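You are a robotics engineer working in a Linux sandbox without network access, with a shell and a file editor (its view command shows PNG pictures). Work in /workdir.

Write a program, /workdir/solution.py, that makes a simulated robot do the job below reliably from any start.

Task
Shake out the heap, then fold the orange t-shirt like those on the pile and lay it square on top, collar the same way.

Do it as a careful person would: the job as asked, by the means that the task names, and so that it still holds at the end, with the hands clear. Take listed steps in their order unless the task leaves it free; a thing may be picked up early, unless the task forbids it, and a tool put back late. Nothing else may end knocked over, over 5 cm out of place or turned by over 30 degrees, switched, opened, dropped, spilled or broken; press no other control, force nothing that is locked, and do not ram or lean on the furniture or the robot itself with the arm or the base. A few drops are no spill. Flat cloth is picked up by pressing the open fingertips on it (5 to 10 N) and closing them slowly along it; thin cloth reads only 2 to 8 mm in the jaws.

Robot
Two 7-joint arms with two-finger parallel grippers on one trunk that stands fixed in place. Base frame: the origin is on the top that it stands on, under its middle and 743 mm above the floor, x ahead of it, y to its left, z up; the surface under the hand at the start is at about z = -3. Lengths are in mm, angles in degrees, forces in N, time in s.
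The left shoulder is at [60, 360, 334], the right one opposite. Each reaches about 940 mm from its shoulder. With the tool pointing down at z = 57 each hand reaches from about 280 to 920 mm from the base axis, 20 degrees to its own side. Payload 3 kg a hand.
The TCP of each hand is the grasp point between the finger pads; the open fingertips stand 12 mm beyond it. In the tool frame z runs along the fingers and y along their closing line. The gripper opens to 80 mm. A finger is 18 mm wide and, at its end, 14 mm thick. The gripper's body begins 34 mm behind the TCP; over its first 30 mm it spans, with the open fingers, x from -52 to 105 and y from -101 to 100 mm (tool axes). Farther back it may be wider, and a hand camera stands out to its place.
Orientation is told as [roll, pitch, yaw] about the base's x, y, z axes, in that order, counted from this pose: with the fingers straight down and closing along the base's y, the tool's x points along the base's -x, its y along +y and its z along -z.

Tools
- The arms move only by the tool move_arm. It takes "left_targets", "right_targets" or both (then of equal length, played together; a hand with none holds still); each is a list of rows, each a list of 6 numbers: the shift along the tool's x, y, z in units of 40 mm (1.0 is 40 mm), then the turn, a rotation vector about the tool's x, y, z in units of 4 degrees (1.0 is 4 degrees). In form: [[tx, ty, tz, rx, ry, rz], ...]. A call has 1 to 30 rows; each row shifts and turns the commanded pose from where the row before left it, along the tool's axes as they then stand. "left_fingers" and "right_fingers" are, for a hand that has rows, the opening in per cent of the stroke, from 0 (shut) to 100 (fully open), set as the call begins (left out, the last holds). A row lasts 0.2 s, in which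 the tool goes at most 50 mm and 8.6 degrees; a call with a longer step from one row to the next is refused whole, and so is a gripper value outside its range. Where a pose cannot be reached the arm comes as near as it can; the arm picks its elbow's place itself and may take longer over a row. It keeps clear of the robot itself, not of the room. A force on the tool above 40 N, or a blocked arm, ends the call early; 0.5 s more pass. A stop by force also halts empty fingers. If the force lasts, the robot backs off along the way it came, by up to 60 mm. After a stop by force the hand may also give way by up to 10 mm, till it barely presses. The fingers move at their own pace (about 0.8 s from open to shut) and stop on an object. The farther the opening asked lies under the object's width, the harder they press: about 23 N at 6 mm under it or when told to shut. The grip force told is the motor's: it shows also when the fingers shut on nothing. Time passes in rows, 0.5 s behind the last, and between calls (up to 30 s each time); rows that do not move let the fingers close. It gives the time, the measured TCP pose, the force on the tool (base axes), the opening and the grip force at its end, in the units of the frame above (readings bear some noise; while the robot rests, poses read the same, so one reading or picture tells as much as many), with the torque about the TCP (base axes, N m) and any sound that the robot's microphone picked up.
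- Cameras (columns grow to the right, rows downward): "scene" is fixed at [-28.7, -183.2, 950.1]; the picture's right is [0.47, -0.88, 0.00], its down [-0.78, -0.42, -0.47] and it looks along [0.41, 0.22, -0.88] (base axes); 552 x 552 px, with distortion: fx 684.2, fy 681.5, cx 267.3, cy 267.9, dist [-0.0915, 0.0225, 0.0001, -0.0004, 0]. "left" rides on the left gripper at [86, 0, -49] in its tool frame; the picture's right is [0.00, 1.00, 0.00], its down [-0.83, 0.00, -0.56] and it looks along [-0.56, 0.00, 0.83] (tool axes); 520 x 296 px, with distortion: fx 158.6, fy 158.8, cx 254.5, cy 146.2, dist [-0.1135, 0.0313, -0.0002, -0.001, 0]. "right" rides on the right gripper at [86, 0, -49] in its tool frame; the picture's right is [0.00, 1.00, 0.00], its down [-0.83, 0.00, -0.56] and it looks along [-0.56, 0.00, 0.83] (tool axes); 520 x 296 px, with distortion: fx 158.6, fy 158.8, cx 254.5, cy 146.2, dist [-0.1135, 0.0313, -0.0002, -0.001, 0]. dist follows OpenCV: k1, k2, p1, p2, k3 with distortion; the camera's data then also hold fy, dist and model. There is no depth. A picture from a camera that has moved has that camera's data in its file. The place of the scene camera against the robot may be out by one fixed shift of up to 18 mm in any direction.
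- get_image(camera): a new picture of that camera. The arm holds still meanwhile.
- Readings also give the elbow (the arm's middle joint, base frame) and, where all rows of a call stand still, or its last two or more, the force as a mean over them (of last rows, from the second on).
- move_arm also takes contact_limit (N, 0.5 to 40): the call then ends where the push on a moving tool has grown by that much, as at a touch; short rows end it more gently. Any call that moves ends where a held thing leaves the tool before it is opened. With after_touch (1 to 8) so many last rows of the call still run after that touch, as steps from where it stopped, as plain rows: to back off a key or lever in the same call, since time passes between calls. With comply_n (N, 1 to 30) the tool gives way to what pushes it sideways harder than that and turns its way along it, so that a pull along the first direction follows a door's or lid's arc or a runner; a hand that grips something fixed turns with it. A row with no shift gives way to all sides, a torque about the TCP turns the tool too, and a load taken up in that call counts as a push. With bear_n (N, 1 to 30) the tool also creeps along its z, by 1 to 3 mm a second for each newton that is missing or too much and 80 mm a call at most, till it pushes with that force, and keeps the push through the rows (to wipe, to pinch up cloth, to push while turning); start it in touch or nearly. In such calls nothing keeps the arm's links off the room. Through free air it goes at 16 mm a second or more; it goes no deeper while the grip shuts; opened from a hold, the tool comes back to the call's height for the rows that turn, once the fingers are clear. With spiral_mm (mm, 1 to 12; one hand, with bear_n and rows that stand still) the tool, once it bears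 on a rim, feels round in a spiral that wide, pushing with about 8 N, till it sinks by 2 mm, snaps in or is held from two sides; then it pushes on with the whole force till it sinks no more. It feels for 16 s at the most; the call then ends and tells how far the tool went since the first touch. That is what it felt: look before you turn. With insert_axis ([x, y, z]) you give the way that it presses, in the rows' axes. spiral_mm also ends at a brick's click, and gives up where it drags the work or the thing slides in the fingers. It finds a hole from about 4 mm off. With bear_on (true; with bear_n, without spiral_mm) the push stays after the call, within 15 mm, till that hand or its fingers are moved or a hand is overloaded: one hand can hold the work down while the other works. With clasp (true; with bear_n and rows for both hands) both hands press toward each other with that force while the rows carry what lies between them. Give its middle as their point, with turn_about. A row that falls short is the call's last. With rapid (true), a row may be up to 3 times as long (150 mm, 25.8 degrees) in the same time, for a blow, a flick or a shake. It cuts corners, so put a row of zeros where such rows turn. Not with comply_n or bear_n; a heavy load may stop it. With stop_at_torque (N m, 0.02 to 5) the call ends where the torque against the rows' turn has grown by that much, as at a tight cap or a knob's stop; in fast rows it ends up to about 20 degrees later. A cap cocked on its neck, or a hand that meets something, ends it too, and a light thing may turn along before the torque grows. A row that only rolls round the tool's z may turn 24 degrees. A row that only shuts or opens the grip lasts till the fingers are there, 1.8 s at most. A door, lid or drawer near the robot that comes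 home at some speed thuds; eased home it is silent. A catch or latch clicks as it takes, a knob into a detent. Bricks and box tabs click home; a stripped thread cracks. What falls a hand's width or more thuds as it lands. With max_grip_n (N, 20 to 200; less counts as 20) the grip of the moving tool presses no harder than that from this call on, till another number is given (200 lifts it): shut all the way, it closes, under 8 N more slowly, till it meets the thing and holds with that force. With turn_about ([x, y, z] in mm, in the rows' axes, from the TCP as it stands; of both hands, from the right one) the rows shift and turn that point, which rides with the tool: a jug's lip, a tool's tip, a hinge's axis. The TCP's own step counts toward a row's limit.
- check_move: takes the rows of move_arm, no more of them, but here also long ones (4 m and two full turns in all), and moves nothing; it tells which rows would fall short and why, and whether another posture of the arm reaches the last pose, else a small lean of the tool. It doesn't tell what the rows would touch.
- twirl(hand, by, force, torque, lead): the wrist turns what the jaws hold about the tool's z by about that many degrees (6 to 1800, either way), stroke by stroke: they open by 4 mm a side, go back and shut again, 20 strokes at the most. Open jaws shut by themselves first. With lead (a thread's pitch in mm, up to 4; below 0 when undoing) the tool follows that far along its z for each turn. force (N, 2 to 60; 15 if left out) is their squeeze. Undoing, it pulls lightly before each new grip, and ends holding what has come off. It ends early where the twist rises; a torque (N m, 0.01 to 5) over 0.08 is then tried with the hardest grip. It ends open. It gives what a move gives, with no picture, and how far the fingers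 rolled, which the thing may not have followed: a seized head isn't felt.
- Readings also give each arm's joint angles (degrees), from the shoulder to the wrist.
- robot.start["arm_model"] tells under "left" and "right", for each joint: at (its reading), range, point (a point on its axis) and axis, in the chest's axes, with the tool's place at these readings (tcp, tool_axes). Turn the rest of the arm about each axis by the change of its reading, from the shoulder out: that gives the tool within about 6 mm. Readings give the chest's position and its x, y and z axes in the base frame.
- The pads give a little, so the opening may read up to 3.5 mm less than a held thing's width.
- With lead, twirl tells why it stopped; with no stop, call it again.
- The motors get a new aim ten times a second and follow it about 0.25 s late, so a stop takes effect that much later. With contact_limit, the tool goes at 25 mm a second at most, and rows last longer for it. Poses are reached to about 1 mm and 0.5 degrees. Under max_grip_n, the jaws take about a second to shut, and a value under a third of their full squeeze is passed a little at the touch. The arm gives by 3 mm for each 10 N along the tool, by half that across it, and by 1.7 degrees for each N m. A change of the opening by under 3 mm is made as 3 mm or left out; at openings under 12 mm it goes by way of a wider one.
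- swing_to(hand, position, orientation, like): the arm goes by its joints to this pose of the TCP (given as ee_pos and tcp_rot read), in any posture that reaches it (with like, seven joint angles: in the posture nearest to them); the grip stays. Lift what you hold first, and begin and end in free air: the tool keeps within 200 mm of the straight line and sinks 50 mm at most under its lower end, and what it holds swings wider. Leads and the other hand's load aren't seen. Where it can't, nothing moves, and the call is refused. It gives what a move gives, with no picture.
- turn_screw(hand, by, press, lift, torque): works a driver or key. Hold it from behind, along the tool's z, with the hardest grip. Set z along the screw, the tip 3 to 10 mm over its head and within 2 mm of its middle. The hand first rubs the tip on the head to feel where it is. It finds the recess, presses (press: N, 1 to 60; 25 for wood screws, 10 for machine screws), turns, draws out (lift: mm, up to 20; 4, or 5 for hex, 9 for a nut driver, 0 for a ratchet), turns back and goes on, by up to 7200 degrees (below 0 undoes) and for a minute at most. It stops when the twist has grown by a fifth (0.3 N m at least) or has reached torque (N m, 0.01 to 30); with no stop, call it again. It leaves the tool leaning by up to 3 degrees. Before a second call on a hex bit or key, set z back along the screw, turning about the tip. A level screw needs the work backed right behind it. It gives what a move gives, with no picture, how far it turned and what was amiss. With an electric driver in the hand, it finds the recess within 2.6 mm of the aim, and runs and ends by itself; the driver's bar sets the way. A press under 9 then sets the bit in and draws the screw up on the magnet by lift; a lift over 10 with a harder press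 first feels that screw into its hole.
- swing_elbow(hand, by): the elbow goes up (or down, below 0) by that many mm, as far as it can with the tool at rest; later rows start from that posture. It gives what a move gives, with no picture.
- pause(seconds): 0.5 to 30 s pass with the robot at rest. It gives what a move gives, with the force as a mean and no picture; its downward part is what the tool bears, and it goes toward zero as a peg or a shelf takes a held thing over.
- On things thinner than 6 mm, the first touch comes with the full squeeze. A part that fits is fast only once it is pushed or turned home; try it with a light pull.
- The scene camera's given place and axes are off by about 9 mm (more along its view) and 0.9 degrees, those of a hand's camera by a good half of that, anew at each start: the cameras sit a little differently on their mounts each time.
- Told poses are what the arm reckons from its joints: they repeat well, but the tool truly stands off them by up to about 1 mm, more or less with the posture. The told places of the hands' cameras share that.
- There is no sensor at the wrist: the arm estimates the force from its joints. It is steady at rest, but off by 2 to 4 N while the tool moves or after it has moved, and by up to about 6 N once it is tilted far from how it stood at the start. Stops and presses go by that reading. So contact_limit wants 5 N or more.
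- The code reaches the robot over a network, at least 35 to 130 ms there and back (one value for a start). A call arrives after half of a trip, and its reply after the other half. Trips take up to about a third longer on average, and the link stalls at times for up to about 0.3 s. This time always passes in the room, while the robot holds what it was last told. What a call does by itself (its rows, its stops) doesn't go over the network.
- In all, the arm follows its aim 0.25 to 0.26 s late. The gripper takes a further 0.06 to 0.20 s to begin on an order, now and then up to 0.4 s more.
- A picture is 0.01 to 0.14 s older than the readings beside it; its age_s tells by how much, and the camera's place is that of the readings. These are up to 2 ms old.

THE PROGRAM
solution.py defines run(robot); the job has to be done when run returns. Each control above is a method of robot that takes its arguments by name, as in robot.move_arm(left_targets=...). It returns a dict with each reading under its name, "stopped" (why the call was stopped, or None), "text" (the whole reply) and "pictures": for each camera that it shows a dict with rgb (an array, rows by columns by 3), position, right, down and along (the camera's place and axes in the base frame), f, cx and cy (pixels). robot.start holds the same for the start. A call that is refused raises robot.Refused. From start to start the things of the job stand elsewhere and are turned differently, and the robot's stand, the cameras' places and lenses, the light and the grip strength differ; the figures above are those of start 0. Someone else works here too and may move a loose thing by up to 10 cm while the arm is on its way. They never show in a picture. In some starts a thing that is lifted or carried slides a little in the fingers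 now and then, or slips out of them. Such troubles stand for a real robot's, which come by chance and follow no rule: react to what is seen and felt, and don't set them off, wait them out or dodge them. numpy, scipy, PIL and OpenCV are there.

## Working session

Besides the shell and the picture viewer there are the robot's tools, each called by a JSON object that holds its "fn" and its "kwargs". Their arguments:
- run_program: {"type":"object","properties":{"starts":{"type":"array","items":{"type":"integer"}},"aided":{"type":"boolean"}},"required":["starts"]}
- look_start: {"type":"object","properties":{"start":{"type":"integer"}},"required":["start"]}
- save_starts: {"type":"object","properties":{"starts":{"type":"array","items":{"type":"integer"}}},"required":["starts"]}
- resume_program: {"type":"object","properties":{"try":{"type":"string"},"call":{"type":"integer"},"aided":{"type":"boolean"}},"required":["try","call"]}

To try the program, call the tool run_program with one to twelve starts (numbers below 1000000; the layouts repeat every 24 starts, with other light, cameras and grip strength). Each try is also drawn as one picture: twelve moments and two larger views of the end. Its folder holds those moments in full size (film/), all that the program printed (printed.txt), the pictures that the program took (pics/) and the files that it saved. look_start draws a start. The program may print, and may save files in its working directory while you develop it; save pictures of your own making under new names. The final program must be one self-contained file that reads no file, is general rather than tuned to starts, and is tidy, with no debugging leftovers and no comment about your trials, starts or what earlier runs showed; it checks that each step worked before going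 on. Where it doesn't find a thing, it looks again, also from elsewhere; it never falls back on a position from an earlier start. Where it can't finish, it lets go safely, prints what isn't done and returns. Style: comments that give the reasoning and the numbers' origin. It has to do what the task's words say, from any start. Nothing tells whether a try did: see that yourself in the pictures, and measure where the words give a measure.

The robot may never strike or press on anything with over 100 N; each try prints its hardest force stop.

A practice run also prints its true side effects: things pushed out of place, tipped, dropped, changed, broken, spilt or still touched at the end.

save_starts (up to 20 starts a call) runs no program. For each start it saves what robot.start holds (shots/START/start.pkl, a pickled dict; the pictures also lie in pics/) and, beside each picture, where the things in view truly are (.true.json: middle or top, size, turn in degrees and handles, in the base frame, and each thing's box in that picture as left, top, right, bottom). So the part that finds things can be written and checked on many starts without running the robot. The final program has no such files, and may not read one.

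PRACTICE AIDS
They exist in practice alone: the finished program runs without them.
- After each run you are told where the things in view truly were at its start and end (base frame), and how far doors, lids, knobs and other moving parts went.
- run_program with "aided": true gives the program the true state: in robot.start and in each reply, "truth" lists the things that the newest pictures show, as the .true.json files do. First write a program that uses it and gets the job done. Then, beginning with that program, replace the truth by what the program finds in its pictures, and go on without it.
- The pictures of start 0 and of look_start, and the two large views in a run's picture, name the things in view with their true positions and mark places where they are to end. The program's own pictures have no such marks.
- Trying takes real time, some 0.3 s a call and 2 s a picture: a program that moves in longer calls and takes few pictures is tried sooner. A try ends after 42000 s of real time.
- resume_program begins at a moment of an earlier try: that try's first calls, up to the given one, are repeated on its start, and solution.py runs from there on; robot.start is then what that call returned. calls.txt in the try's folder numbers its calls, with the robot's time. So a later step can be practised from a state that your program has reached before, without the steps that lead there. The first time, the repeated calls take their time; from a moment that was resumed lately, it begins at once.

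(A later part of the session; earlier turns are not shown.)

```bash
cd /workdir && cat src/20_arms.py dev/hook.py dev/h2.py; sed -n 277,296p src/40_plan.py
```

```text
# ---------------------------------------------------------------- the arms' shape and reach

# A pose is [x, y, z, yaw, pitch, roll] of the TCP. At yaw 0 the fingers close along y and the
# camera is on the -x side; a positive pitch leans the hand away from its camera. A way is an
# array of poses, and "ways" holds one for each hand that moves.
SHOULDER = {hand: np.array([60.0, 360 * SIDE[hand], 334]) for hand in HANDS}
UPPER_ARM, FOREARM, WRIST_OFFSET, HAND_LENGTH = 327, 393, 88, 207     # from the arm model
WRIST_SPAN = (225, 716)           # shoulder to wrist, with the elbow at the ends of its range
JOINT_RANGE = 164                 # of the first and the last joint, either way from its middle
FINGERTIP = 12                    # beyond the TCP
STROKE = 80
EDGE_TILT = 4.5                   # sets one open fingertip lower by the cloth's thickness
UP = np.array([0, 0, 1.0])

# Balls [x, y, z, radius] that cover a hand (tool frame) and the mast between the arms, and balls
# [share of the link, offset along the joint's axis, radius] for the arm's links. They are fitted
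# to where check_move says that the arms meet, and agree with it to about 20 mm.
HAND_BALLS = np.array([[0, 0, -5, 25], [0, -75, -65, 31], [0, 75, -65, 31], [70, 0, -60, 32],
                       [0, -45, -135, 38], [0, 45, -135, 38], [0, 0, -220, 48]], float)
MAST_BALLS = np.array([[0, 0, 25, 45], [30, 0, 100, 22], [-25, 0, 100, 22], [-80, 0, 100, 22]]
                      + [[-0.2 * (z - 110), 0, z, 20] for z in range(170, 900, 50)], float)
FOREARM_BALLS = ((0, -100, 42), (0, 100, 42), (0.25, -60, 45), (0.25, 60, 45), (0.6, 0, 55))
UPPER_ARM_BALLS = ((0, -90, 52), (0, 90, 52), (0.5, 0, 55), (1, -60, 78), (1, 60, 78))
HAND_CORNERS = np.array([[*xy, -34] for xy in [*box(-32, 32, -100, 100), (105, 0), (-52, 0)]])


def pose(xy, z, yaw, pitch=0, roll=0):
    xy = np.asarray(xy, float)
    return np.stack(np.broadcast_arrays(xy[..., 0], xy[..., 1], z, yaw, pitch, roll), -1)


def raised(poses, by):
    return poses + np.array([0, 0, by, 0, 0, 0])


def part(ways, poses):
    return {hand: way[poses] for hand, way in ways.items()}


def along_way(way, marks):
    """The poses at fractional places in a way."""
    count = way.shape[-2]
    return np.transpose([np.interp(marks, range(count), own) for own in np.eye(count)]) @ way


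def tool_axes(poses):
    turns = Rotation.from_euler("ZYX", poses.reshape(-1, 6)[:, 3:], degrees=True)
    return (turns.as_matrix() * [-1, 1, -1]).reshape(poses.shape[:-1] + (3, 3))


def bearing(hand, poses):
    return angle_of(poses[..., :2] - SHOULDER[hand][:2])


def wrist_turn(hand, poses, wrist):
    """How far the last joint stands from the middle of its range, which is at -45."""
    upright = poses[..., 3] - bearing(hand, wrist) + 45 * SIDE[hand]
    to_wrist = angle_of(np.einsum("...i,...ij->...j", wrist - poses[..., :3], tool_axes(poses)))
    return upright + wrap(to_wrist + 45 * SIDE[hand] - upright)


def unwound(hand, way):
    """The way with whole turns taken off its yaw, so that it begins in the wrist's range."""
    way = np.array(way, float, ndmin=2)
    first = way[..., :1, :]
    way[..., 3] -= 360 * np.round(wrist_turn(hand, first, elbow_and_wrist(hand, first)[1]) / 360)
    return way


def turned_round(way):
    """The same grips with the camera on the hand's other side."""
    return way * [1, 1, 1, 1, -1, -1] + [0, 0, 0, 180, 0, 0]


def leaned(hand, way):
    """The way with the hand leant where upright it would barely reach."""
    height = way[..., 2] + HAND_LENGTH - SHOULDER[hand][2]
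    near = np.sqrt(np.maximum((WRIST_SPAN[0] + 22) ** 2 - np.maximum(height, 0) ** 2, 0))
    far = np.sqrt(np.maximum((WRIST_SPAN[1] - 25) ** 2 - height ** 2, 0))
    outward = heading(way[..., 3] - bearing(hand, way))       # how pitch and roll move the wrist
    # The camera and the hand's body keep off the table, and a pinch needs both fingertips down.
    roll = np.interp(way[..., 2], (20, 25, 60), (EDGE_TILT, 16, 28))
    way = way.copy()
    for axis, limits in enumerate(((-14, 25), (-roll, roll))):
        radius = (norm(way[..., :2] - SHOULDER[hand][:2]) - WRIST_OFFSET
                  + HAND_LENGTH * (np.radians(way[..., 4:]) * outward).sum(-1))
        lean = np.degrees((np.clip(radius, near, far) - radius) / HAND_LENGTH)
        way[..., 4 + axis] = np.clip(
            way[..., 4 + axis] + lean * outward[..., axis] / np.maximum(outward[..., axis] ** 2, 0.3), *limits)
    return way


def through_gap(hand, way):
    """The way with the wrist kept before the mast, where the hand goes past it on the other arm's side."""
    back = (70, -150 * SIDE[hand]) - way[:, :2]
    x, y = (np.minimum(norm(back) / HAND_LENGTH, 0.9)[:, None] * heading(angle_of(back) - way[:, 3])).T
    lean = np.degrees([np.arctan2(x, np.sqrt(1 - x * x - y * y)), -np.arcsin(y)])
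    return np.where(back[:, :1] > 0, pose(way[:, :2], way[:, 2], way[:, 3], *lean), leaned(hand, way))


def elbow_and_wrist(hand, poses):
    """Where they stand with the elbow up."""
    along_tool, shoulder = tool_axes(poses)[..., 2], SHOULDER[hand]
    flange = poses[..., :3] - HAND_LENGTH * along_tool
    back = unit((shoulder - flange) * [1, 1, 0]) + 0.3 * UP       # roughly along the forearm
    wrist = flange + WRIST_OFFSET * unit(back - along_tool * (back * along_tool).sum(-1, keepdims=True))
    span, out = norm(wrist - shoulder)[..., None], unit(wrist - shoulder)
    foot = (span ** 2 + UPPER_ARM ** 2 - FOREARM ** 2) / (2 * span)
    rise = np.sqrt(np.maximum(UPPER_ARM ** 2 - foot ** 2, 0))
    return shoulder + foot * out + rise * unit(UP - out * out[..., 2:]), wrist


def arm_shape(hand, poses):
    """Balls that cover the arm, and how far it is from its joints' ends."""
    axes, shoulder = tool_axes(poses), SHOULDER[hand]
    elbow, wrist = elbow_and_wrist(hand, poses)
    balls = [(poses[..., :3] + axes @ ball[:3], ball[3]) for ball in HAND_BALLS]
    wrist_axis = unit(np.cross(axes[..., 2], wrist - poses[..., :3]))
    elbow_axis = unit(np.cross(UP, wrist - shoulder))
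    balls += [(wrist + share * (elbow - wrist) + aside * wrist_axis, r) for share, aside, r in FOREARM_BALLS]
    balls += [(elbow + share * (shoulder - elbow) + aside * elbow_axis, r) for share, aside, r in UPPER_ARM_BALLS]
    balls.append((np.broadcast_to(shoulder - 230 * UP, elbow.shape), 105))
    turn = np.maximum(abs(wrist_turn(hand, poses, wrist)), abs(bearing(hand, wrist)))
    # A hand that is low has to come down past the shoulder's height, where the span is least.
    least_span = norm(np.maximum(wrist - shoulder, [-np.inf, -np.inf, 0]))
    slack = np.min([least_span - WRIST_SPAN[0], WRIST_SPAN[1] - norm(wrist - shoulder),
                    norm((wrist - shoulder)[..., :2]) - 80,         # over the shoulder, the arm would spin
                    4 * (JOINT_RANGE - 3 - turn)], axis=0)          # a degree counts as 4 mm
    return (np.stack([b[0] for b in balls], -2), np.array([b[1] for b in balls])), slack


def gap(first, second):
    """The least distance between two sets of balls."""
    a, b = np.float32(first[0]), np.float32(second[0])
    squares = (a * a).sum(-1)[..., None] + (b * b).sum(-1)[..., None, :] - 2 * a @ np.swapaxes(b, -1, -2)
    return (np.sqrt(np.abs(squares)) - np.float32(first[1][:, None] + second[1])).min((-1, -2))


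def own_clearances(shape, slack):
    """How far one arm keeps from its joints' ends, the mast and its own shoulder."""
    at, radii = shape
    return [slack, gap(shape, (MAST_BALLS[:, :3], MAST_BALLS[:, 3])),
            gap((at[..., :7, :], radii[:7]), (at[..., -4:, :], radii[-4:]))]


def clearances(ways):
    """All clearances of the arms, pose by pose; a hand that has no way is parked."""
    left, right = (arm_shape(hand, ways.get(hand, PARKED[hand][None])) for hand in HANDS)
    return own_clearances(*left) + own_clearances(*right) + [gap(left[0], right[0])]


def least(rooms):
    """The least of several clearances all along a way."""
    return functools.reduce(np.minimum, rooms).min(-1)


def underside(poses):
    """The lowest corners of a hand's body and camera."""
    return poses[..., None, :3] + HAND_CORNERS @ np.swapaxes(tool_axes(poses), -1, -2)


def tip_depth(poses, opening):
    """How far the lowest corner of the fingertips is below the TCP."""
    return abs(tool_axes(poses)[..., 2, :]) @ (9, opening / 2 + 14, FINGERTIP)


def posture(hand, goal):
    """The joint angles for a pose with the elbow up and the wrist not wound round."""
    elbow, wrist = elbow_and_wrist(hand, goal)
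    toward, side = bearing(hand, wrist), SIDE[hand]
    upper, fore, tool = (np.degrees(np.arctan2(link[:2] @ heading(toward), link[2]))
                         for link in (elbow - SHOULDER[hand], wrist - elbow, -tool_axes(goal)[:, 2]))
    upper, fore = upper - 14.6, fore % 360 + 12.1       # the elbow joint lies off both links' axes
    return np.array([-side * toward, upper, 0, fore - upper, 0, 180 + tool - fore,
                     side * wrist_turn(hand, goal, wrist) - 45]).tolist()


# ---------------------------------------------------------------- moving

PARKED = {hand: pose((400, 480 * SIDE[hand]), 400, 0) for hand in HANDS}
IN_GAP = {hand: pose((50, 150 * SIDE[hand]), 480, -87 * SIDE[hand]) for hand in HANDS}
ROW_TIME = 0.2
BRISK, CALM, GENTLE, CREEP = 235, 150, 80, 8      # speeds in mm/s
EMPTY_JAWS = 0.35                 # a single ply of the cloth reads twice this


def swung_aside(hand, at):
    """A pose a little higher and farther round the shoulder, away from the other arm."""
    shoulder, turn = SHOULDER[hand][:2], 22 * SIDE[hand]
    return pose(Frame(shoulder, turn).to_base(at[:2] - shoulder), max(at[2], 180), at[3] + turn, *at[4:])


def swing_costs(hand, stops):
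    """The costs of a hand's swings between its stops, as [from, to, the other hand's stop].

    The robot's own way round an obstacle grazes it, so swings that pass near anything are dear.
    """
    own, shoulder = stops[hand], SHOULDER[hand][:2]
    polar = np.column_stack([norm(own[:, :2] - shoulder), bearing(hand, own), own[:, 2:]])
    ways = polar[:, None, None] + np.linspace(0, 1, 16)[:, None] * (polar - polar[:, None])[:, :, None]
    ways[..., :2] = shoulder + ways[..., :1] * heading(ways[..., 1])
    shape, slack = arm_shape(hand, ways[:, :, None])
    _, from_mast, _ = own_clearances(shape, slack)
    room = np.minimum(gap(shape, arm_shape(OTHER[hand], stops[OTHER[hand]][:, None])[0]), from_mast + 30)
    lengths = norm(np.diff(ways, axis=2)).sum(-1, keepdims=True)
    return np.minimum(lengths / 20, 1) + (lengths + 1) / 1000 * (1 + (np.maximum(70 - room, 0) / 12) ** 4).mean(-1)


class Arms:
    """Both arms, moved through poses in the base frame."""

    def __init__(self, robot):
        self.robot, self.reading = robot, robot.start

    def pose(self, hand):
        return unwound(hand, [*self.reading[hand + "_ee_pos"], *self.reading[hand + "_tcp_rot"][::-1]])[0]

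    def force(self, hand):
        return np.array(self.reading[hand + "_contact_force"])

    def opening(self, hand):
        return self.reading[hand + "_gripper_width"]

    def rows(self, hand, way):
        """The tool's own steps that lead from where it is through these poses."""
        way = np.vstack([self.pose(hand), way])
        axes = tool_axes(way)
        shifts = np.einsum("nij,ni->nj", axes[:-1], np.diff(way[:, :3], axis=0))
        turns = Rotation.from_matrix(np.swapaxes(axes[:-1], 1, 2) @ axes[1:]).as_rotvec(degrees=True)
        return np.hstack([shifts / 40, turns / 4]).round(5).tolist()

    def play(self, rows, opening=None, **options):
        """Run rows. Gives the reason of a stop, if contact_limit asks for one."""
        call = {hand + "_targets": steps for hand, steps in rows.items()}
        if opening is not None:
            call.update({hand + "_fingers": 100 * opening / STROKE for hand in rows})
        try:
            self.reading = self.robot.move_arm(**call, **options)
        except self.robot.Refused as refusal:
            raise Trouble(f"a move was refused: {refusal}")
        if self.reading["stopped"] and "contact_limit" not in options:
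            raise Trouble(self.reading["stopped"])
        return self.reading["stopped"]

    def stay(self, hands, opening=None, **options):
        """Come to rest, or let the fingers go to an opening."""
        self.play({hand: [[0] * 6] for hand in hands}, opening, **options)

    def in_steps(self, ways, speeds=None):
        """A pose for each row, going straight from pose to pose; without speeds, 30 at most."""
        ways = {hand: np.vstack([self.pose(hand), way]) for hand, way in ways.items()}
        for way in ways.values():
            way[0, 3] = way[1, 3] + wrap(way[0, 3] - way[1, 3])
        legs = np.array([np.diff(way, axis=0) for way in ways.values()])
        # A row may turn by a degree for each 7.5 mm that it may go.
        lengths = np.maximum(norm(legs[..., :3]), 7.5 * norm(legs[..., 3:])).max(0) + 1e-6
        strides = lengths.sum() / (30 - len(lengths)) if speeds is None else ROW_TIME * np.asarray(speeds)
        marks = np.concatenate([leg + np.arange(1, n + 1) / n for leg, n in enumerate(np.ceil(lengths / strides))])
        return {hand: along_way(way, marks) for hand, way in ways.items()}

    def follow(self, ways, speeds=BRISK, opening=None, **options):
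        """Go through the ways' poses, all hands in step, with a speed for each leg or for all."""
        ways, setbacks = self.in_steps(ways, speeds), 0
        while rows := {hand: self.rows(hand, way[:30]) for hand, way in ways.items() if len(way)}:
            if stop := self.play(rows, opening, **options):
                return stop
            off = np.max([norm(way[:30, :3] - self.pose(hand)[:3]) for hand, way in ways.items()], axis=0)
            if off[-1] < 20:
                ways = part(ways, slice(30, None))
            elif (setbacks := setbacks + 1) > 3:
                raise Trouble("a hand fell short of its aim")
            else:
                log('SETBACK', self.reading.get('text', '').split('reach')[-1][:200])
                self.raise_elbows(ways)
                ways = self.in_steps(part(ways, slice(min(off.argmin() + 2, len(off) - 1), None)), np.min(speeds))

    def can_follow(self, ways):
        try:
            reply = self.robot.check_move(**{hand + "_targets": self.rows(hand, way)
                                             for hand, way in self.in_steps(ways).items()})
        except self.robot.Refused:
            return False
        return reply["text"].startswith("every row is in reach")

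    def rise(self, hands, height):
        """Lift the hands straight to a height, or as near to it as they come."""
        with contextlib.suppress(Trouble):
            self.follow({hand: raised(self.pose(hand), max(height - self.pose(hand)[2], 0)) for hand in hands}, CALM)

    def touch(self, goals):
        """Lower each hand toward its pose till it barely presses on something."""
        while goals and (stop := self.follow(goals, CREEP, contact_limit=6)):
            goals = {hand: goal for hand, goal in goals.items() if f"({OTHER[hand]} hand)" in stop}

    def swing(self, hand, goal):
        try:
            self.reading = self.robot.swing_to(hand=hand, position=goal[:3].tolist(), like=posture(hand, goal),
                                               orientation=wrap(goal[:2:-1]).tolist())
        except self.robot.Refused as refusal:
            log('SWING', hand, goal, refusal)
            return False
        log('swing', hand, goal, self.reading['t'], self.reading[hand + '_joint angles'], self.reading['stopped'])
        if self.reading["stopped"]:
            raise Trouble(self.reading["stopped"])
        return True

    def travel(self, goals):
        """Swing the empty hands to these poses, one at a time and well clear of each other."""
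        stops = {}
        for hand in HANDS:
            ends = self.pose(hand), unwound(hand, goals.get(hand, PARKED[hand]))[0]
            stops[hand] = np.array([*ends, *(swung_aside(hand, end) for end in ends), PARKED[hand], IN_GAP[hand]])
        # A state is 6 times the left hand's stop plus the right one's: they go from 0 to 7.
        costs = (np.einsum("acb,bd->abcd", swing_costs("left", stops), np.eye(6))
                 + np.einsum("bda,ac->abcd", swing_costs("right", stops), np.eye(6))).reshape(36, 36)
        state, refusals = 0, 0
        while state != 7:
            following = csgraph.dijkstra(costs.T.copy(), indices=7, return_predecessors=True)[1][state]
            hand, stop = ("left", following // 6) if following % 6 == state % 6 else ("right", following % 6)
            if norm(self.pose(hand) - stops[hand][stop]) < 5 or self.swing(hand, stops[hand][stop]):
                state = following
            elif (refusals := refusals + 1) > 2:
                raise Trouble("the arms are in each other's way")
            else:
                costs[state, following] = 0

    def raise_elbows(self, hands):
        """An elbow that has drifted to the side would drift on, and run into the mast or a joint's end."""
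        for hand in hands:
            if self.reading[hand + "_elbow"][2] < elbow_and_wrist(hand, self.pose(hand))[0][2] - 4:
                log('ELBOW', hand, self.reading[hand + '_joint angles'], self.reading[hand + '_elbow'], elbow_and_wrist(hand, self.pose(hand))[0], self.pose(hand))
                with contextlib.suppress(self.robot.Refused):
                    self.reading = self.robot.swing_elbow(hand=hand, by=300)
                log('elbow', self.reading['t'], self.reading[hand + '_joint angles'], self.reading[hand + '_elbow'], self.pose(hand), self.reading['stopped'])


# ======== dev only
import os, pickle, time, traceback
_T0=time.time(); _LOG=open('log.txt','w',buffering=1); _N=[0]; _TRUTH={}
def log(*a): _LOG.write(f'[{time.time()-_T0:.0f}s] '+' '.join(map(str,a))+'\n')
def startno(): return int(os.getcwd().split('start')[-1].split('_')[0])
np.set_printoptions(precision=1,suppress=True,linewidth=200)
_play=Arms.play
def _play2(self,rows,opening=None,**o):
    try: return _play(self,rows,opening,**o)
    finally:
        r=self.reading
        who=[f.name for f in traceback.extract_stack()[:-1] if 'follow' not in f.name][-2:]
        log(f"t={r['t']}",'>'.join(who[:2]),len(next(iter(rows.values()))),opening,{k:v for k,v in o.items() if k!='rapid'} or '',(r['stopped'] or '')[:90],*[f"{h[0]}:{np.round(self.pose(h),1).tolist()} F{r[h+'_contact_force']} w{r[h+'_gripper_width']} J{np.int32(r[h+'_joint angles'][:4])}" for h in rows])
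Arms.play=_play2
_follow=Arms.follow
def _follow2(self,ways,*a,**k):
    try: return _follow(self,ways,*a,**k)
    except Trouble as e:
        log('FAIL',e,{h:np.array(w,ndmin=2)[-1] for h,w in ways.items()},self.reading['text'].replace('\n',' | ')); raise
Arms.follow=_follow2
def _picture(self,hand):
    r=self.robot.get_image(camera=hand)
    for t in r.get('truth') or []: _TRUTH['shirt' if t['name']=='orange t-shirt' else 'pile' if t['centre'][2]>15 else 'low']=t
    return r['pictures'][hand]
Job.picture=_picture
_look=Job.look
def _look2(self,*a,**k):
    _TRUTH.pop('shirt',None)
    c=_look(self,*a,**k); dump(self); return c
def dump(self):
    _N[0]+=1
    pickle.dump(dict(views=[(v.picture,vars(v.camera)) for v in self.views],cams={h:vars(c) for h,c in self.cameras.items()},table=(self.table.origin,self.table.angle),pile=(self.room.pile.origin,self.room.pile.angle),z=self.table_z,truth=dict(_TRUTH),t=self.arms.reading['t']),open(f'look{_N[0]:02d}.pkl','wb'))
    t=_TRUTH.get('shirt')
    log('LOOK',_N[0],t and (t['own_corners'],t['neck'],t['lies_open'],t['top_z']))
Job.look=_look2
def state():
    t=_TRUTH.get('shirt'); return t and t['lies_open']
def _can(self,ways):
    try: t=self.robot.check_move(**{hand+"_targets":self.rows(hand,w) for hand,w in self.in_steps(ways).items()})['text']
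    except self.robot.Refused as e: t='REFUSED '+str(e)
    ok=t.startswith("every row is in reach")
    if not ok: log('CHECK',t[:300].replace('\n',' | '),{h:np.round(w).tolist() for h,w in ways.items()})
    return ok
Arms.can_follow=_can
def restore(job,f):
    d=pickle.load(open('/workdir/runs/'+f,'rb')); job.cameras={}
    for h,c in d['cams'].items(): job.cameras[h]=HandCamera.__new__(HandCamera); job.cameras[h].__dict__.update(c)
    job.table,job.table_z=Frame(*d['table']),d['z']; job.room=Room(job.table,Frame(*d['pile'])); job.touches=[d['z']+13]; _TRUTH.update(d['truth'])
_S=[0]
def snap(job,cams,name):
    for c in cams:
        _S[0]+=1; im=job.robot.get_image(camera=c)['pictures'][c]['rgb']
        cv2.imwrite(f'snap{_S[0]:02d}_{name}_{c[0]}.png',np.ascontiguousarray(np.array(im,np.uint8)[...,::-1]))
_run=run
def run(robot):
    try: _run(robot)
    except Exception as e: log(traceback.format_exc()); print('CRASH',repr(e))
def why(room,ways):
    W={hand: np.array(ways.get(hand, PARKED[hand][None]),ndmin=2) for hand in HANDS}
    c=dict(zip('jointL mastL selfL jointR mastR selfR arms'.split(),clearances(W)))
    for h,w in ways.items():
        c['pile'+h[0]]=room.over_pile(w); c['fing'+h[0]]=room.fingers(w[:1])
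        sp=norm(elbow_and_wrist(h,w)[1]-SHOULDER[h]); c['far'+h[0]]=WRIST_SPAN[1]-sp-.01; c['near'+h[0]]=sp-WRIST_SPAN[0]-.01
    return ' '.join(f'{k}@{v.argmin()}={v.min():.0f}' for k,v in sorted(c.items(),key=lambda kv:kv[1].min())[:3])

# ======== dev only: variants, truth-based inspection, stereo data
_n=startno()//24
DROP=(8,11,14)[_n%3]; SPREADING=(4,10)[_n//3%2]
log('VARIANT',DROP,SPREADING)
def scan(self,spot,z=160):
    offs=[(0,0),(60,0),(60,60),(0,60),(-60,60),(-60,0),(-60,-60),(0,-60),(60,-60)]
    opts=[]
    for hand in HANDS:
        if spot[0]>60 or SIDE[hand]*spot[1]>=0:
            for yaw in range(0,360,30):
                w=unwound(hand,pose(Frame(spot+68*heading(yaw),yaw).to_base(offs),z,yaw,17))
                c=functools.reduce(np.minimum,clearances({hand:w})); opts.append((np.clip(c,-10,30).sum(),hand,w[c>8]))
    views=[]
    for _,hand,w in sorted(opts,key=lambda o:-o[0])[:3]:
        with contextlib.suppress(Trouble):
            if not len(w): continue
            self.arms.travel({hand:raised(w[0],60)})
            for p in w:
                self.arms.follow({hand:[p,p]},CALM,STROKE); views.append(View(self.picture(hand),self.cameras[hand]))
        if views: self.arms.rise([hand],230); break
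    return views
def _inspect(self,guess):
    _TRUTH.pop('shirt',None)
    near=norm(guess.origin-self.room.pile.origin)<220
    self.views=self.view_closely(guess.origin)+(scan(self,(guess.origin+self.room.pile.origin)/2) if near else [])
    dump(self)
    q=np.array(_TRUTH['shirt']['corners'])[:,:2]; neck=np.array(_TRUTH['shirt']['neck'][:2]); m=q.mean(0)
    f=Frame(m,angle_of(neck-m)); l=f.to_local(q); q=q[[(l@d).argmax() for d in ((-1,1),(-1,-1),(1,1),(1,-1))]]
    p=_TRUTH.get('pile'); P=Frame(p['centre'][:2],p['yaw']+90) if p else self.room.pile
    log('QUAD',P.to_local(q).round().tolist(),'neck',P.to_local(neck),'pile',self.room.pile.offset_of(P))
    if misplacement(P,self.room.pile)>12: self.room=Room(self.table,P)
    return Frame(q[:2].mean(0),angle_of(q[2:].mean(0)-q[:2].mean(0))).moved((115,0)),q[:2]
Job.inspect=_inspect
_stack=Job.stack
def _stack2(self,packet):
    self.views=scan(self,packet.origin); dump(self)
    self.views=scan(self,self.room.pile.origin); dump(self)
    return _stack(self,packet)
Job.stack=_stack2


# Corners with the direction in which they jut out, and pairs of them that the whole shirt can
# hang from, with the heading on which it is then laid and a cost: from the shoulders, the sleeves
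# flop over. From a cuff it hangs with the hem nearly plumb, or the hem would fall into a pleat.
CORNERS = {"hem": (HEM, heading(140)), "cuff": (CUFF, heading(80)), "shoulder": (SHOULDER_SEAM - (-4, 14), heading(20))}
EDGES = ((("hem", -1), ("hem", 1), 180, 0), (("shoulder", 1), ("shoulder", -1), 0, 45),
         (("hem", 1), ("cuff", 1), 95, 0), (("cuff", -1), ("hem", -1), -95, 0))


def plans_by_edge(room, cloth, lie, held):
    """Hung from both ends of an edge, the shirt comes to lie flat; it is to lie on its front."""
    def later(places):
        sides = np.minimum(side_fold_merits(room, places), AMPLE)
        again = room.holding(pinch_at(HEM - (-18, 18), (HEM - (-18, 18)) * MIRROR), places)
        return np.maximum(sides.max(0) + np.clip(sides.min(0), -80, 0) / 8, np.minimum(again, 0) - 30)

    frames, merits = room.places(FLAT.outline, later)
    front_up = cloth.shows_print() == (lie.past_fold(PRINT) < 0)
    plans = []
```

```bash
cd /workdir && ls runs | tail -15 && cat dev/t27.py && cat dev/show.py | head -60
```

```text
041_start83
041_start89
041_start90
042_start145
042_start162
042_start170
042_start179
042_start192
042_start211
042_start231
042_start237
042_start243
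042_start263
042_start269
042_start274
import sys,re; sys.path.insert(0,'/workdir/dev')
from show import *
import sol; sol.log=lambda *a:0; sol.why=lambda *a:0
def hangroom(room,ways):
    W=list(ways.values()); P=np.array([a*W[0][:,:3]+(1-a)*W[1][:,:3]-d*UP for a in (0,.5,1) for d in (90,150,205)]).swapaxes(0,1); r=np.array([30,40,45.]*3)
    return [np.int32(gap((P,r),(s[0][...,7:,:],s[1][7:]))[2:7]) for s in (arm_shape(h,w)[0] for h,w in ways.items())]+[np.int32(gap((P,r),(MAST_BALLS[:,:3],MAST_BALLS[:,3]))[2:7])]
for dd in sys.argv[1:]:
    T=open(dd+'/log.txt').read(); T=T[:T.index('carry>pinch')]; k=int(re.findall(r'LOOK (\d+)',T)[-1])
    d=loadlook(f'{dd}/look{k:02d}.pkl'); R=Room(d['table'],d['pile']); t=d['truth']['shirt']; m=np.mean(t['corners'],0)[:2]; pk=Frame(m,angle_of(t['neck'][:2]-m))
    s,ways=carry_plans(R,pk,15,-200)[0]; print(dd[-3:],round(s),'pile',np.int32(R.pile.place),'packet',np.int32(pk.place),hangroom(R,ways))
    for h,w in ways.items(): print(h[0],' '.join(','.join(map(str,np.int32(p))) for p in w[[0,2,3,4,5,6,7,8]]))
# show.py out cols size dir[:looks]... : top-down maps of saved looks with mask, fit and truth
import sys,pickle,glob,os; sys.path.insert(0,'/workdir/dev')
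from sol import *
from tile import tile
def loadlook(f):
    d=pickle.load(open(f,'rb')); V=[]
    for p,c in d['views']:
        cam=HandCamera.__new__(HandCamera); cam.__dict__.update(c); V.append(View(p,cam))
    d['V']=V; d['table']=Frame(*d['table']); d['pile']=Frame(*d['pile']); return d
def rgbmap(v,xy,z):
    o=[]
    for k in range(3):
        l=np.float32(v.picture['rgb'][...,k]); l[v.camera.blind]=np.nan; v.layers['t']=l; o.append(v.on_plane('t',xy,z))
    return np.stack(o,-1)
def topdown(d,g,z=None):
    V=sorted(d['V'],key=lambda v:norm(v.position[:2]-g.xy.mean((0,1))))
    im=None
    for v in V:
        m=rgbmap(v,g.xy,d['z']+4 if z is None else z); im=m if im is None else np.where(np.isnan(im),m,im)
    return np.ascontiguousarray(np.nan_to_num(im).astype(np.uint8)[...,::-1])
def draw(f,size=300,fit=True,reach=400):
    d=loadlook(f); c=find_cloth(d['V'],d['table'],d['z'],d['pile'])
    g=Grid(c.middle if c else (400,0),reach,2*reach/size); im=topdown(d,g); txt=''
    def pl(p,col): cv2.polylines(im,[np.int32(g.index(p)[:,::-1]*16)],True,col,1,cv2.LINE_AA,4)
    if c and fit:
        for p in c.edge[::2]: cv2.circle(im,tuple(np.int32(g.index(p)[::-1].round()).tolist()),0,(0,0,0),-1)
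        if c.area>80000:
            lie=fit_lie(c); pl(lie.place(FLAT.edge),(255,255,0)); txt=' m%.0f'%lie.misfit(c)
        txt+=' a%.0f p%d'%(c.area/1000,c.shows_print())
    t=d['truth'].get('shirt')
    if t:
        for p,col in zip(t['own_corners']+[t['neck']],[(255,0,0),(255,0,0),(0,255,0),(0,255,0),(255,0,255)]): cv2.circle(im,tuple(np.int32(g.index(p[:2])[::-1].round()).tolist()),2,col,-1)
    return im[::-1,::-1],f.split('start')[-1].replace('/look',':')[:-4]+txt
if __name__=='__main__':
    fs=[]
    for a in sys.argv[4:]:
        dd,_,ks=a.partition(':'); al=sorted(glob.glob(dd+'/look*.pkl'))
        fs+=eval('al[%s]'%ks) if ':' in ks else [al[int(k)-(int(k)>0)] for k in ks.split(',')] if ks else al
    r=[draw(f,int(sys.argv[3]),not os.environ.get('NOFIT'),int(os.environ.get('REACH',400))) for f in fs]
    tile([x[0] for x in r],int(sys.argv[2]),sys.argv[1],[x[1] for x in r])
```

```bash
cd /workdir && grep -n -E "FAIL|SETBACK|READY|STACK|QUAD|carry|ELBOW|elbow" runs/042_start231/log.txt | tail -48 | cut -c1-330
```

```text
479:[3848s] t=839.2 carry>pinch 2 0 {'max_grip_n': 20}  r:[452.8, -6.4, 11.3, 50.1, -13.5, -4.8] F[-0.7, -1.4, 5.2] w9.0 J[ 48  33  -6 136] l:[561.5, 122.9, 11.7, 50.0, 12.9, -4.9] F[0.0, -1.4, 5.4] w8.2 J[ 13  35   9 123]
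482:[3937s] t=848.0 carry>bear 30 None   r:[64.9, -204.2, 398.5, 43.5, 1.2, -18.3] F[4.6, 3.0, 0.5] w6.7 J[ 46 -82  30 156] l:[192.7, -80.0, 397.4, 37.8, 20.0, 5.4] F[-0.8, -3.3, -0.5] w7.1 J[ 40 -19  22 128]
483:[3957s] t=850.2 carry>bear 8 None   r:[-150.9, -262.1, 362.7, 45.9, 1.7, -18.3] F[4.1, 3.9, 0.4] w6.7 J[ 74 -83  46 148] l:[-22.3, -137.5, 363.3, 28.4, 27.4, 10.7] F[-1.7, -4.0, -1.2] w7.1 J[ 51 -12  36 127]
485:[4020s] t=857.0 carry>bear 30 None   r:[-222.3, -188.6, 224.7, 46.8, -3.9, -14.0] F[6.7, 7.0, 1.2] w6.7 J[ 90 -38  59 153] l:[-92.6, -67.8, 229.3, 10.8, 43.3, 53.2] F[-4.4, -8.9, -2.1] w7.3 J[ 57  25  38 114]
486:[4020s] SETBACK , approached as far as the arm can: row 24 (row 24: the arm would meet the other arm; short by 5.0 mm and 2.0 degrees)
490:[4020s] ELBOW right [90.0, -38.8, 59.9, 153.5, 32.1, 68.5, 75.5] [-11.0, -526.0, 605.8] [  89.2 -377.4  659.2] [-222.3 -188.6  224.7   46.8   -3.9  -14. ]
491:[4031s] elbow 858.3 [109.3, -26.7, 40.7, 154.8, 17.3, 62.1, 88.1] [38.1, -458.9, 644.2] [-222.1 -188.7  224.8   46.8   -3.8  -14. ] None
492:[4031s] ELBOW left [57.9, 25.8, 38.1, 114.6, 27.0, 93.6, 77.7] [121.0, 167.2, 589.9] [ 59.4 167.6 598.4] [-92.5 -67.7 229.3  10.9  43.3  53.2]
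493:[4042s] elbow 859.5 [70.3, 22.9, 24.5, 114.1, 31.1, 96.2, 73.9] [93.0, 168.2, 596.0] [-92.4 -67.9 228.9  10.8  43.4  53.2] None
494:[4076s] t=862.8 carry>bear 19 None   r:[-261.6, -148.0, 162.9, 47.1, -7.4, -10.0] F[7.6, 7.7, 1.9] w6.7 J[ 98  -7  50 150] l:[-131.7, -26.1, 166.7, 11.1, 46.1, 71.3] F[-5.2, -8.2, -2.5] w7.1 J[ 76  37  24 109]
495:[4076s] SETBACK , approached as far as the arm can: row 13 (row 13: the arm would meet the robot's body; short by 5.0 mm and 1.0 degrees)
499:[4085s] t=863.6 carry>bear 7 None   r:[-264.2, -144.2, 160.1, 47.4, -7.5, -9.6] F[7.1, 8.2, 0.6] w6.7 J[ 98  -6  50 150] l:[-131.8, -25.9, 166.5, 11.1, 46.1, 71.4] F[-5.1, -7.7, -2.4] w7.1 J[ 76  37  24 109]
500:[4085s] SETBACK , approached as far as the arm can: row 1 (row 1: the arm would meet the robot's body; short by 7.0 mm and 1.0 degrees)
504:[4094s] t=864.4 carry>bear 7 None   r:[-266.9, -143.1, 158.6, 47.4, -7.9, -9.3] F[6.9, 6.1, 2.5] w6.7 J[ 97  -5  51 150] l:[-131.9, -25.9, 166.5, 11.1, 46.1, 71.4] F[-5.5, -7.9, -2.5] w7.1 J[ 76  37  24 109]
505:[4094s] FAIL a hand fell short of its aim {'right': array([-286.4, -123.4,  139. ,   47.6,   -9.8,   -6.1]), 'left': array([-158.4,    1.6,  139. ,   22.5,   42.3,   78.1])} t: 864.4 | left_ee_pos: [-131.9, -25.9, 166.5] | left_tcp_rot: [71.4, 46.1, 11.1] | left_contact_force: [-5.5, -7.9, -2.5] | left_ft_torque: [0.04, -0.1
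514:[4252s] QUAD [[566.0, 615.0], [562.0, 425.0], [750.0, 608.0], [718.0, 399.0]] neck [703.7 507.2] pile (array([-0.5,  1. ]), 0.0038107976545234123)
515:[4252s] STACK (array([ 3.4, -0.9]), 0.608092584140195) (array([677.8, 509.8]), -5.4153577484124185) 687.6908997130537
573:[4390s] READY -45 ['right', 'left'] pilel@7=-20 mastL@8=-15 arms@9=30
577:[4475s] t=1004.9 carry>pinch 2 0 {'max_grip_n': 20}  r:[454.9, -11.0, 9.1, 230.5, 13.0, 4.4] F[0.1, 1.5, 5.1] w7.8 J[ 45  33  -5 135] l:[563.7, 118.5, 14.4, -129.6, -12.7, 4.9] F[-1.2, -2.2, 4.8] w8.8 J[ 11  35  12 122]
579:[4565s] t=1012.8 carry>bear 30 None   r:[96.0, -202.5, 402.5, 230.2, -3.1, 19.0] F[4.3, 2.7, 0.0] w6.5 J[ 46 -78  26 156] l:[207.4, -64.7, 400.7, -118.5, -11.2, -12.9] F[-0.7, -1.5, 0.3] w7.3 J[ 31 -19  28 126]
580:[4595s] t=1015.3 carry>bear 9 None   r:[-119.8, -263.1, 366.0, 226.8, 3.6, 22.3] F[3.3, 4.8, -1.3] w6.3 J[ 78 -82  45 149] l:[-13.4, -120.0, 364.3, -94.3, 4.3, -34.7] F[-0.6, -2.4, 1.5] w7.3 J[ 38 -10  45 123]
582:[4647s] t=1020.1 carry>bear 30 None   r:[-168.4, -208.2, 257.3, 233.2, 6.7, 28.9] F[1.8, 3.3, 0.9] w6.3 J[ 70 -74  69 148] l:[-76.4, -56.6, 261.9, -126.1, -8.9, -50.8] F[-0.7, -3.7, 0.1] w7.1 J[ 43   1  46 132]
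583:[4647s] SETBACK , approached as far as the arm can: row 19 (row 19: the arm would meet the robot's body; short by 6.0 mm and 2.0 degrees)
587:[4647s] ELBOW right [70.7, -74.7, 69.9, 148.1, 40.5, 104.1, -133.5] [-111.0, -615.0, 445.1] [ 104.8 -386.9  656.8] [-168.4 -208.2  257.3  233.2    6.7   28.9]
588:[4668s] elbow 1022.3 [120.7, -27.0, 27.5, 152.5, 6.0, 81.3, -91.4] [66.8, -446.9, 649.2] [-167.9 -209.   258.3  233.1    6.7   29. ] None
589:[4676s] t=1023.2 carry>bear 28 None   r:[-169.5, -207.0, 255.1, 233.2, 6.9, 29.3] F[3.0, 1.0, 1.5] w6.3 J[120 -25  27 152] l:[-76.3, -56.5, 261.9, -126.1, -8.9, -50.8] F[-0.5, -4.9, -0.1] w7.1 J[ 43   1  46 132]
590:[4676s] SETBACK , approached as far as the arm can: row 1 (row 1: the arm would meet the robot's body; short by 6.0 mm and 2.0 degrees)
594:[4676s] ELBOW right [120.4, -25.9, 27.8, 152.2, 5.6, 80.9, -91.1] [64.1, -442.0, 650.0] [ 100.7 -384.5  657.5] [-169.5 -207.   255.1  233.2    6.9   29.3]
595:[4688s] elbow 1024.4 [138.4, -23.4, 10.0, 152.3, -0.3, 80.5, -84.6] [88.2, -404.1, 655.9] [-169.4 -207.1  255.   233.2    6.9   29.3] None
596:[4696s] t=1025.3 carry>bear 28 None   r:[-169.8, -205.9, 253.1, 233.2, 6.9, 29.4] F[2.9, 2.1, 0.5] w6.3 J[138 -22  10 152] l:[-76.3, -56.4, 261.9, -126.1, -8.9, -50.8] F[-0.5, -4.6, -0.1] w7.1 J[ 43   1  46 132]
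597:[4696s] SETBACK , approached as far as the arm can: row 1 (row 1: the arm would meet the robot's body; short by 5.0 mm and 2.0 degrees)
601:[4704s] t=1026.1 carry>bear 28 None   r:[-169.8, -205.5, 251.9, 233.7, 6.5, 29.8] F[0.1, 3.1, 0.4] w6.3 J[138 -22   9 152] l:[-76.3, -56.4, 261.9, -126.1, -8.9, -50.8] F[-0.4, -4.4, -0.2] w7.1 J[ 43   1  46 132]
602:[4704s] FAIL a hand fell short of its aim {'right': array([-253.7, -145.4,  143. ,  243.8,    6.6,    9.1]), 'left': array([-178.4,   17.1,  143. , -144.6,  -22.2,  -71.6])} t: 1026.1 | left_ee_pos: [-76.3, -56.4, 261.9] | left_tcp_rot: [-50.8, -8.9, -126.1] | left_contact_force: [-0.4, -4.4, -0.2] | left_ft_torque: [0.05, -
604:[4713s] SETBACK , approached as far as the arm can: row 1 (row 1: the arm would meet the robot's body; short by 8.0 mm and 4.0 degrees)
609:[4720s] SETBACK , approached as far as the arm can: row 1 (row 1: the arm would meet the robot's body; short by 8.0 mm and 4.0 degrees)
614:[4727s] SETBACK , approached as far as the arm can: row 1 (row 1: the arm would meet the robot's body; short by 8.0 mm and 4.0 degrees)
619:[4734s] FAIL a hand fell short of its aim {'right': array([462.1, -17.4,  33. , 232. ,  13.3,   3.8]), 'left': array([ 569.4,  113.2,   33. , -129.4,  -13. ,    5. ])} t: 1029.4 | left_ee_pos: [-76.6, -56.6, 261.8] | left_tcp_rot: [-50.8, -8.9, -126.1] | left_contact_force: [-1.4, -5.6, -0.7] | left_ft_torque: [0.06, -0.08, 
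628:[4762s] QUAD [[60.0, 57.0], [133.0, -110.0], [171.0, 120.0], [222.0, -114.0]] neck [180.6 -15.7] pile (array([ 0.9, -3.2]), -11.750023347120589)
629:[4762s] STACK (array([-421.6, -545. ]), 21.769044326136793) (array([207.2,   6. ]), 16.34987578006988) 240.09315731858686
634:[4768s] READY 23 ['right'] fingr@0=-162 jointR@2=23 nearr@2=23
658:[4951s] QUAD [[-87.0, 79.0], [-70.0, -95.0], [126.0, 121.0], [167.0, -113.0]] neck [141.4 -20.6] pile (array([-15.3,  -0.6]), -1.0)
659:[4951s] STACK (array([20.9, -3. ]), 2.1427719799622764) (array([36.2, -1.7]), 3.1427719799622764) 41.86135361772563
663:[4953s] READY 60 ['right'] fingr@0=-123 jointR@4=60 piler@4=70
686:[5099s] QUAD [[-81.0, 88.0], [-111.0, -93.0], [131.0, 109.0], [113.0, -152.0]] neck [141.9 -44. ] pile (array([-2.2, -0.3]), -1.0)
687:[5099s] STACK (array([ 15.8, -13.2]), -5.927560721980711) (array([ 15.8, -13.2]), -5.927560721980711) 26.718508092328904
694:[5111s] READY 43 ['left'] fingl@0=-129 jointL@5=43 mastL@2=68
719:[5290s] QUAD [[-124.0, 89.0], [-103.0, -100.0], [113.0, 120.0], [120.0, -138.0]] neck [139.8 -25.7] pile (array([-2.2, -0.3]), -1.0)
720:[5290s] STACK (array([-0.9, -7.4]), -1.86989764584402) (array([-0.9, -7.4]), -1.86989764584402) 11.40707190387559
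```

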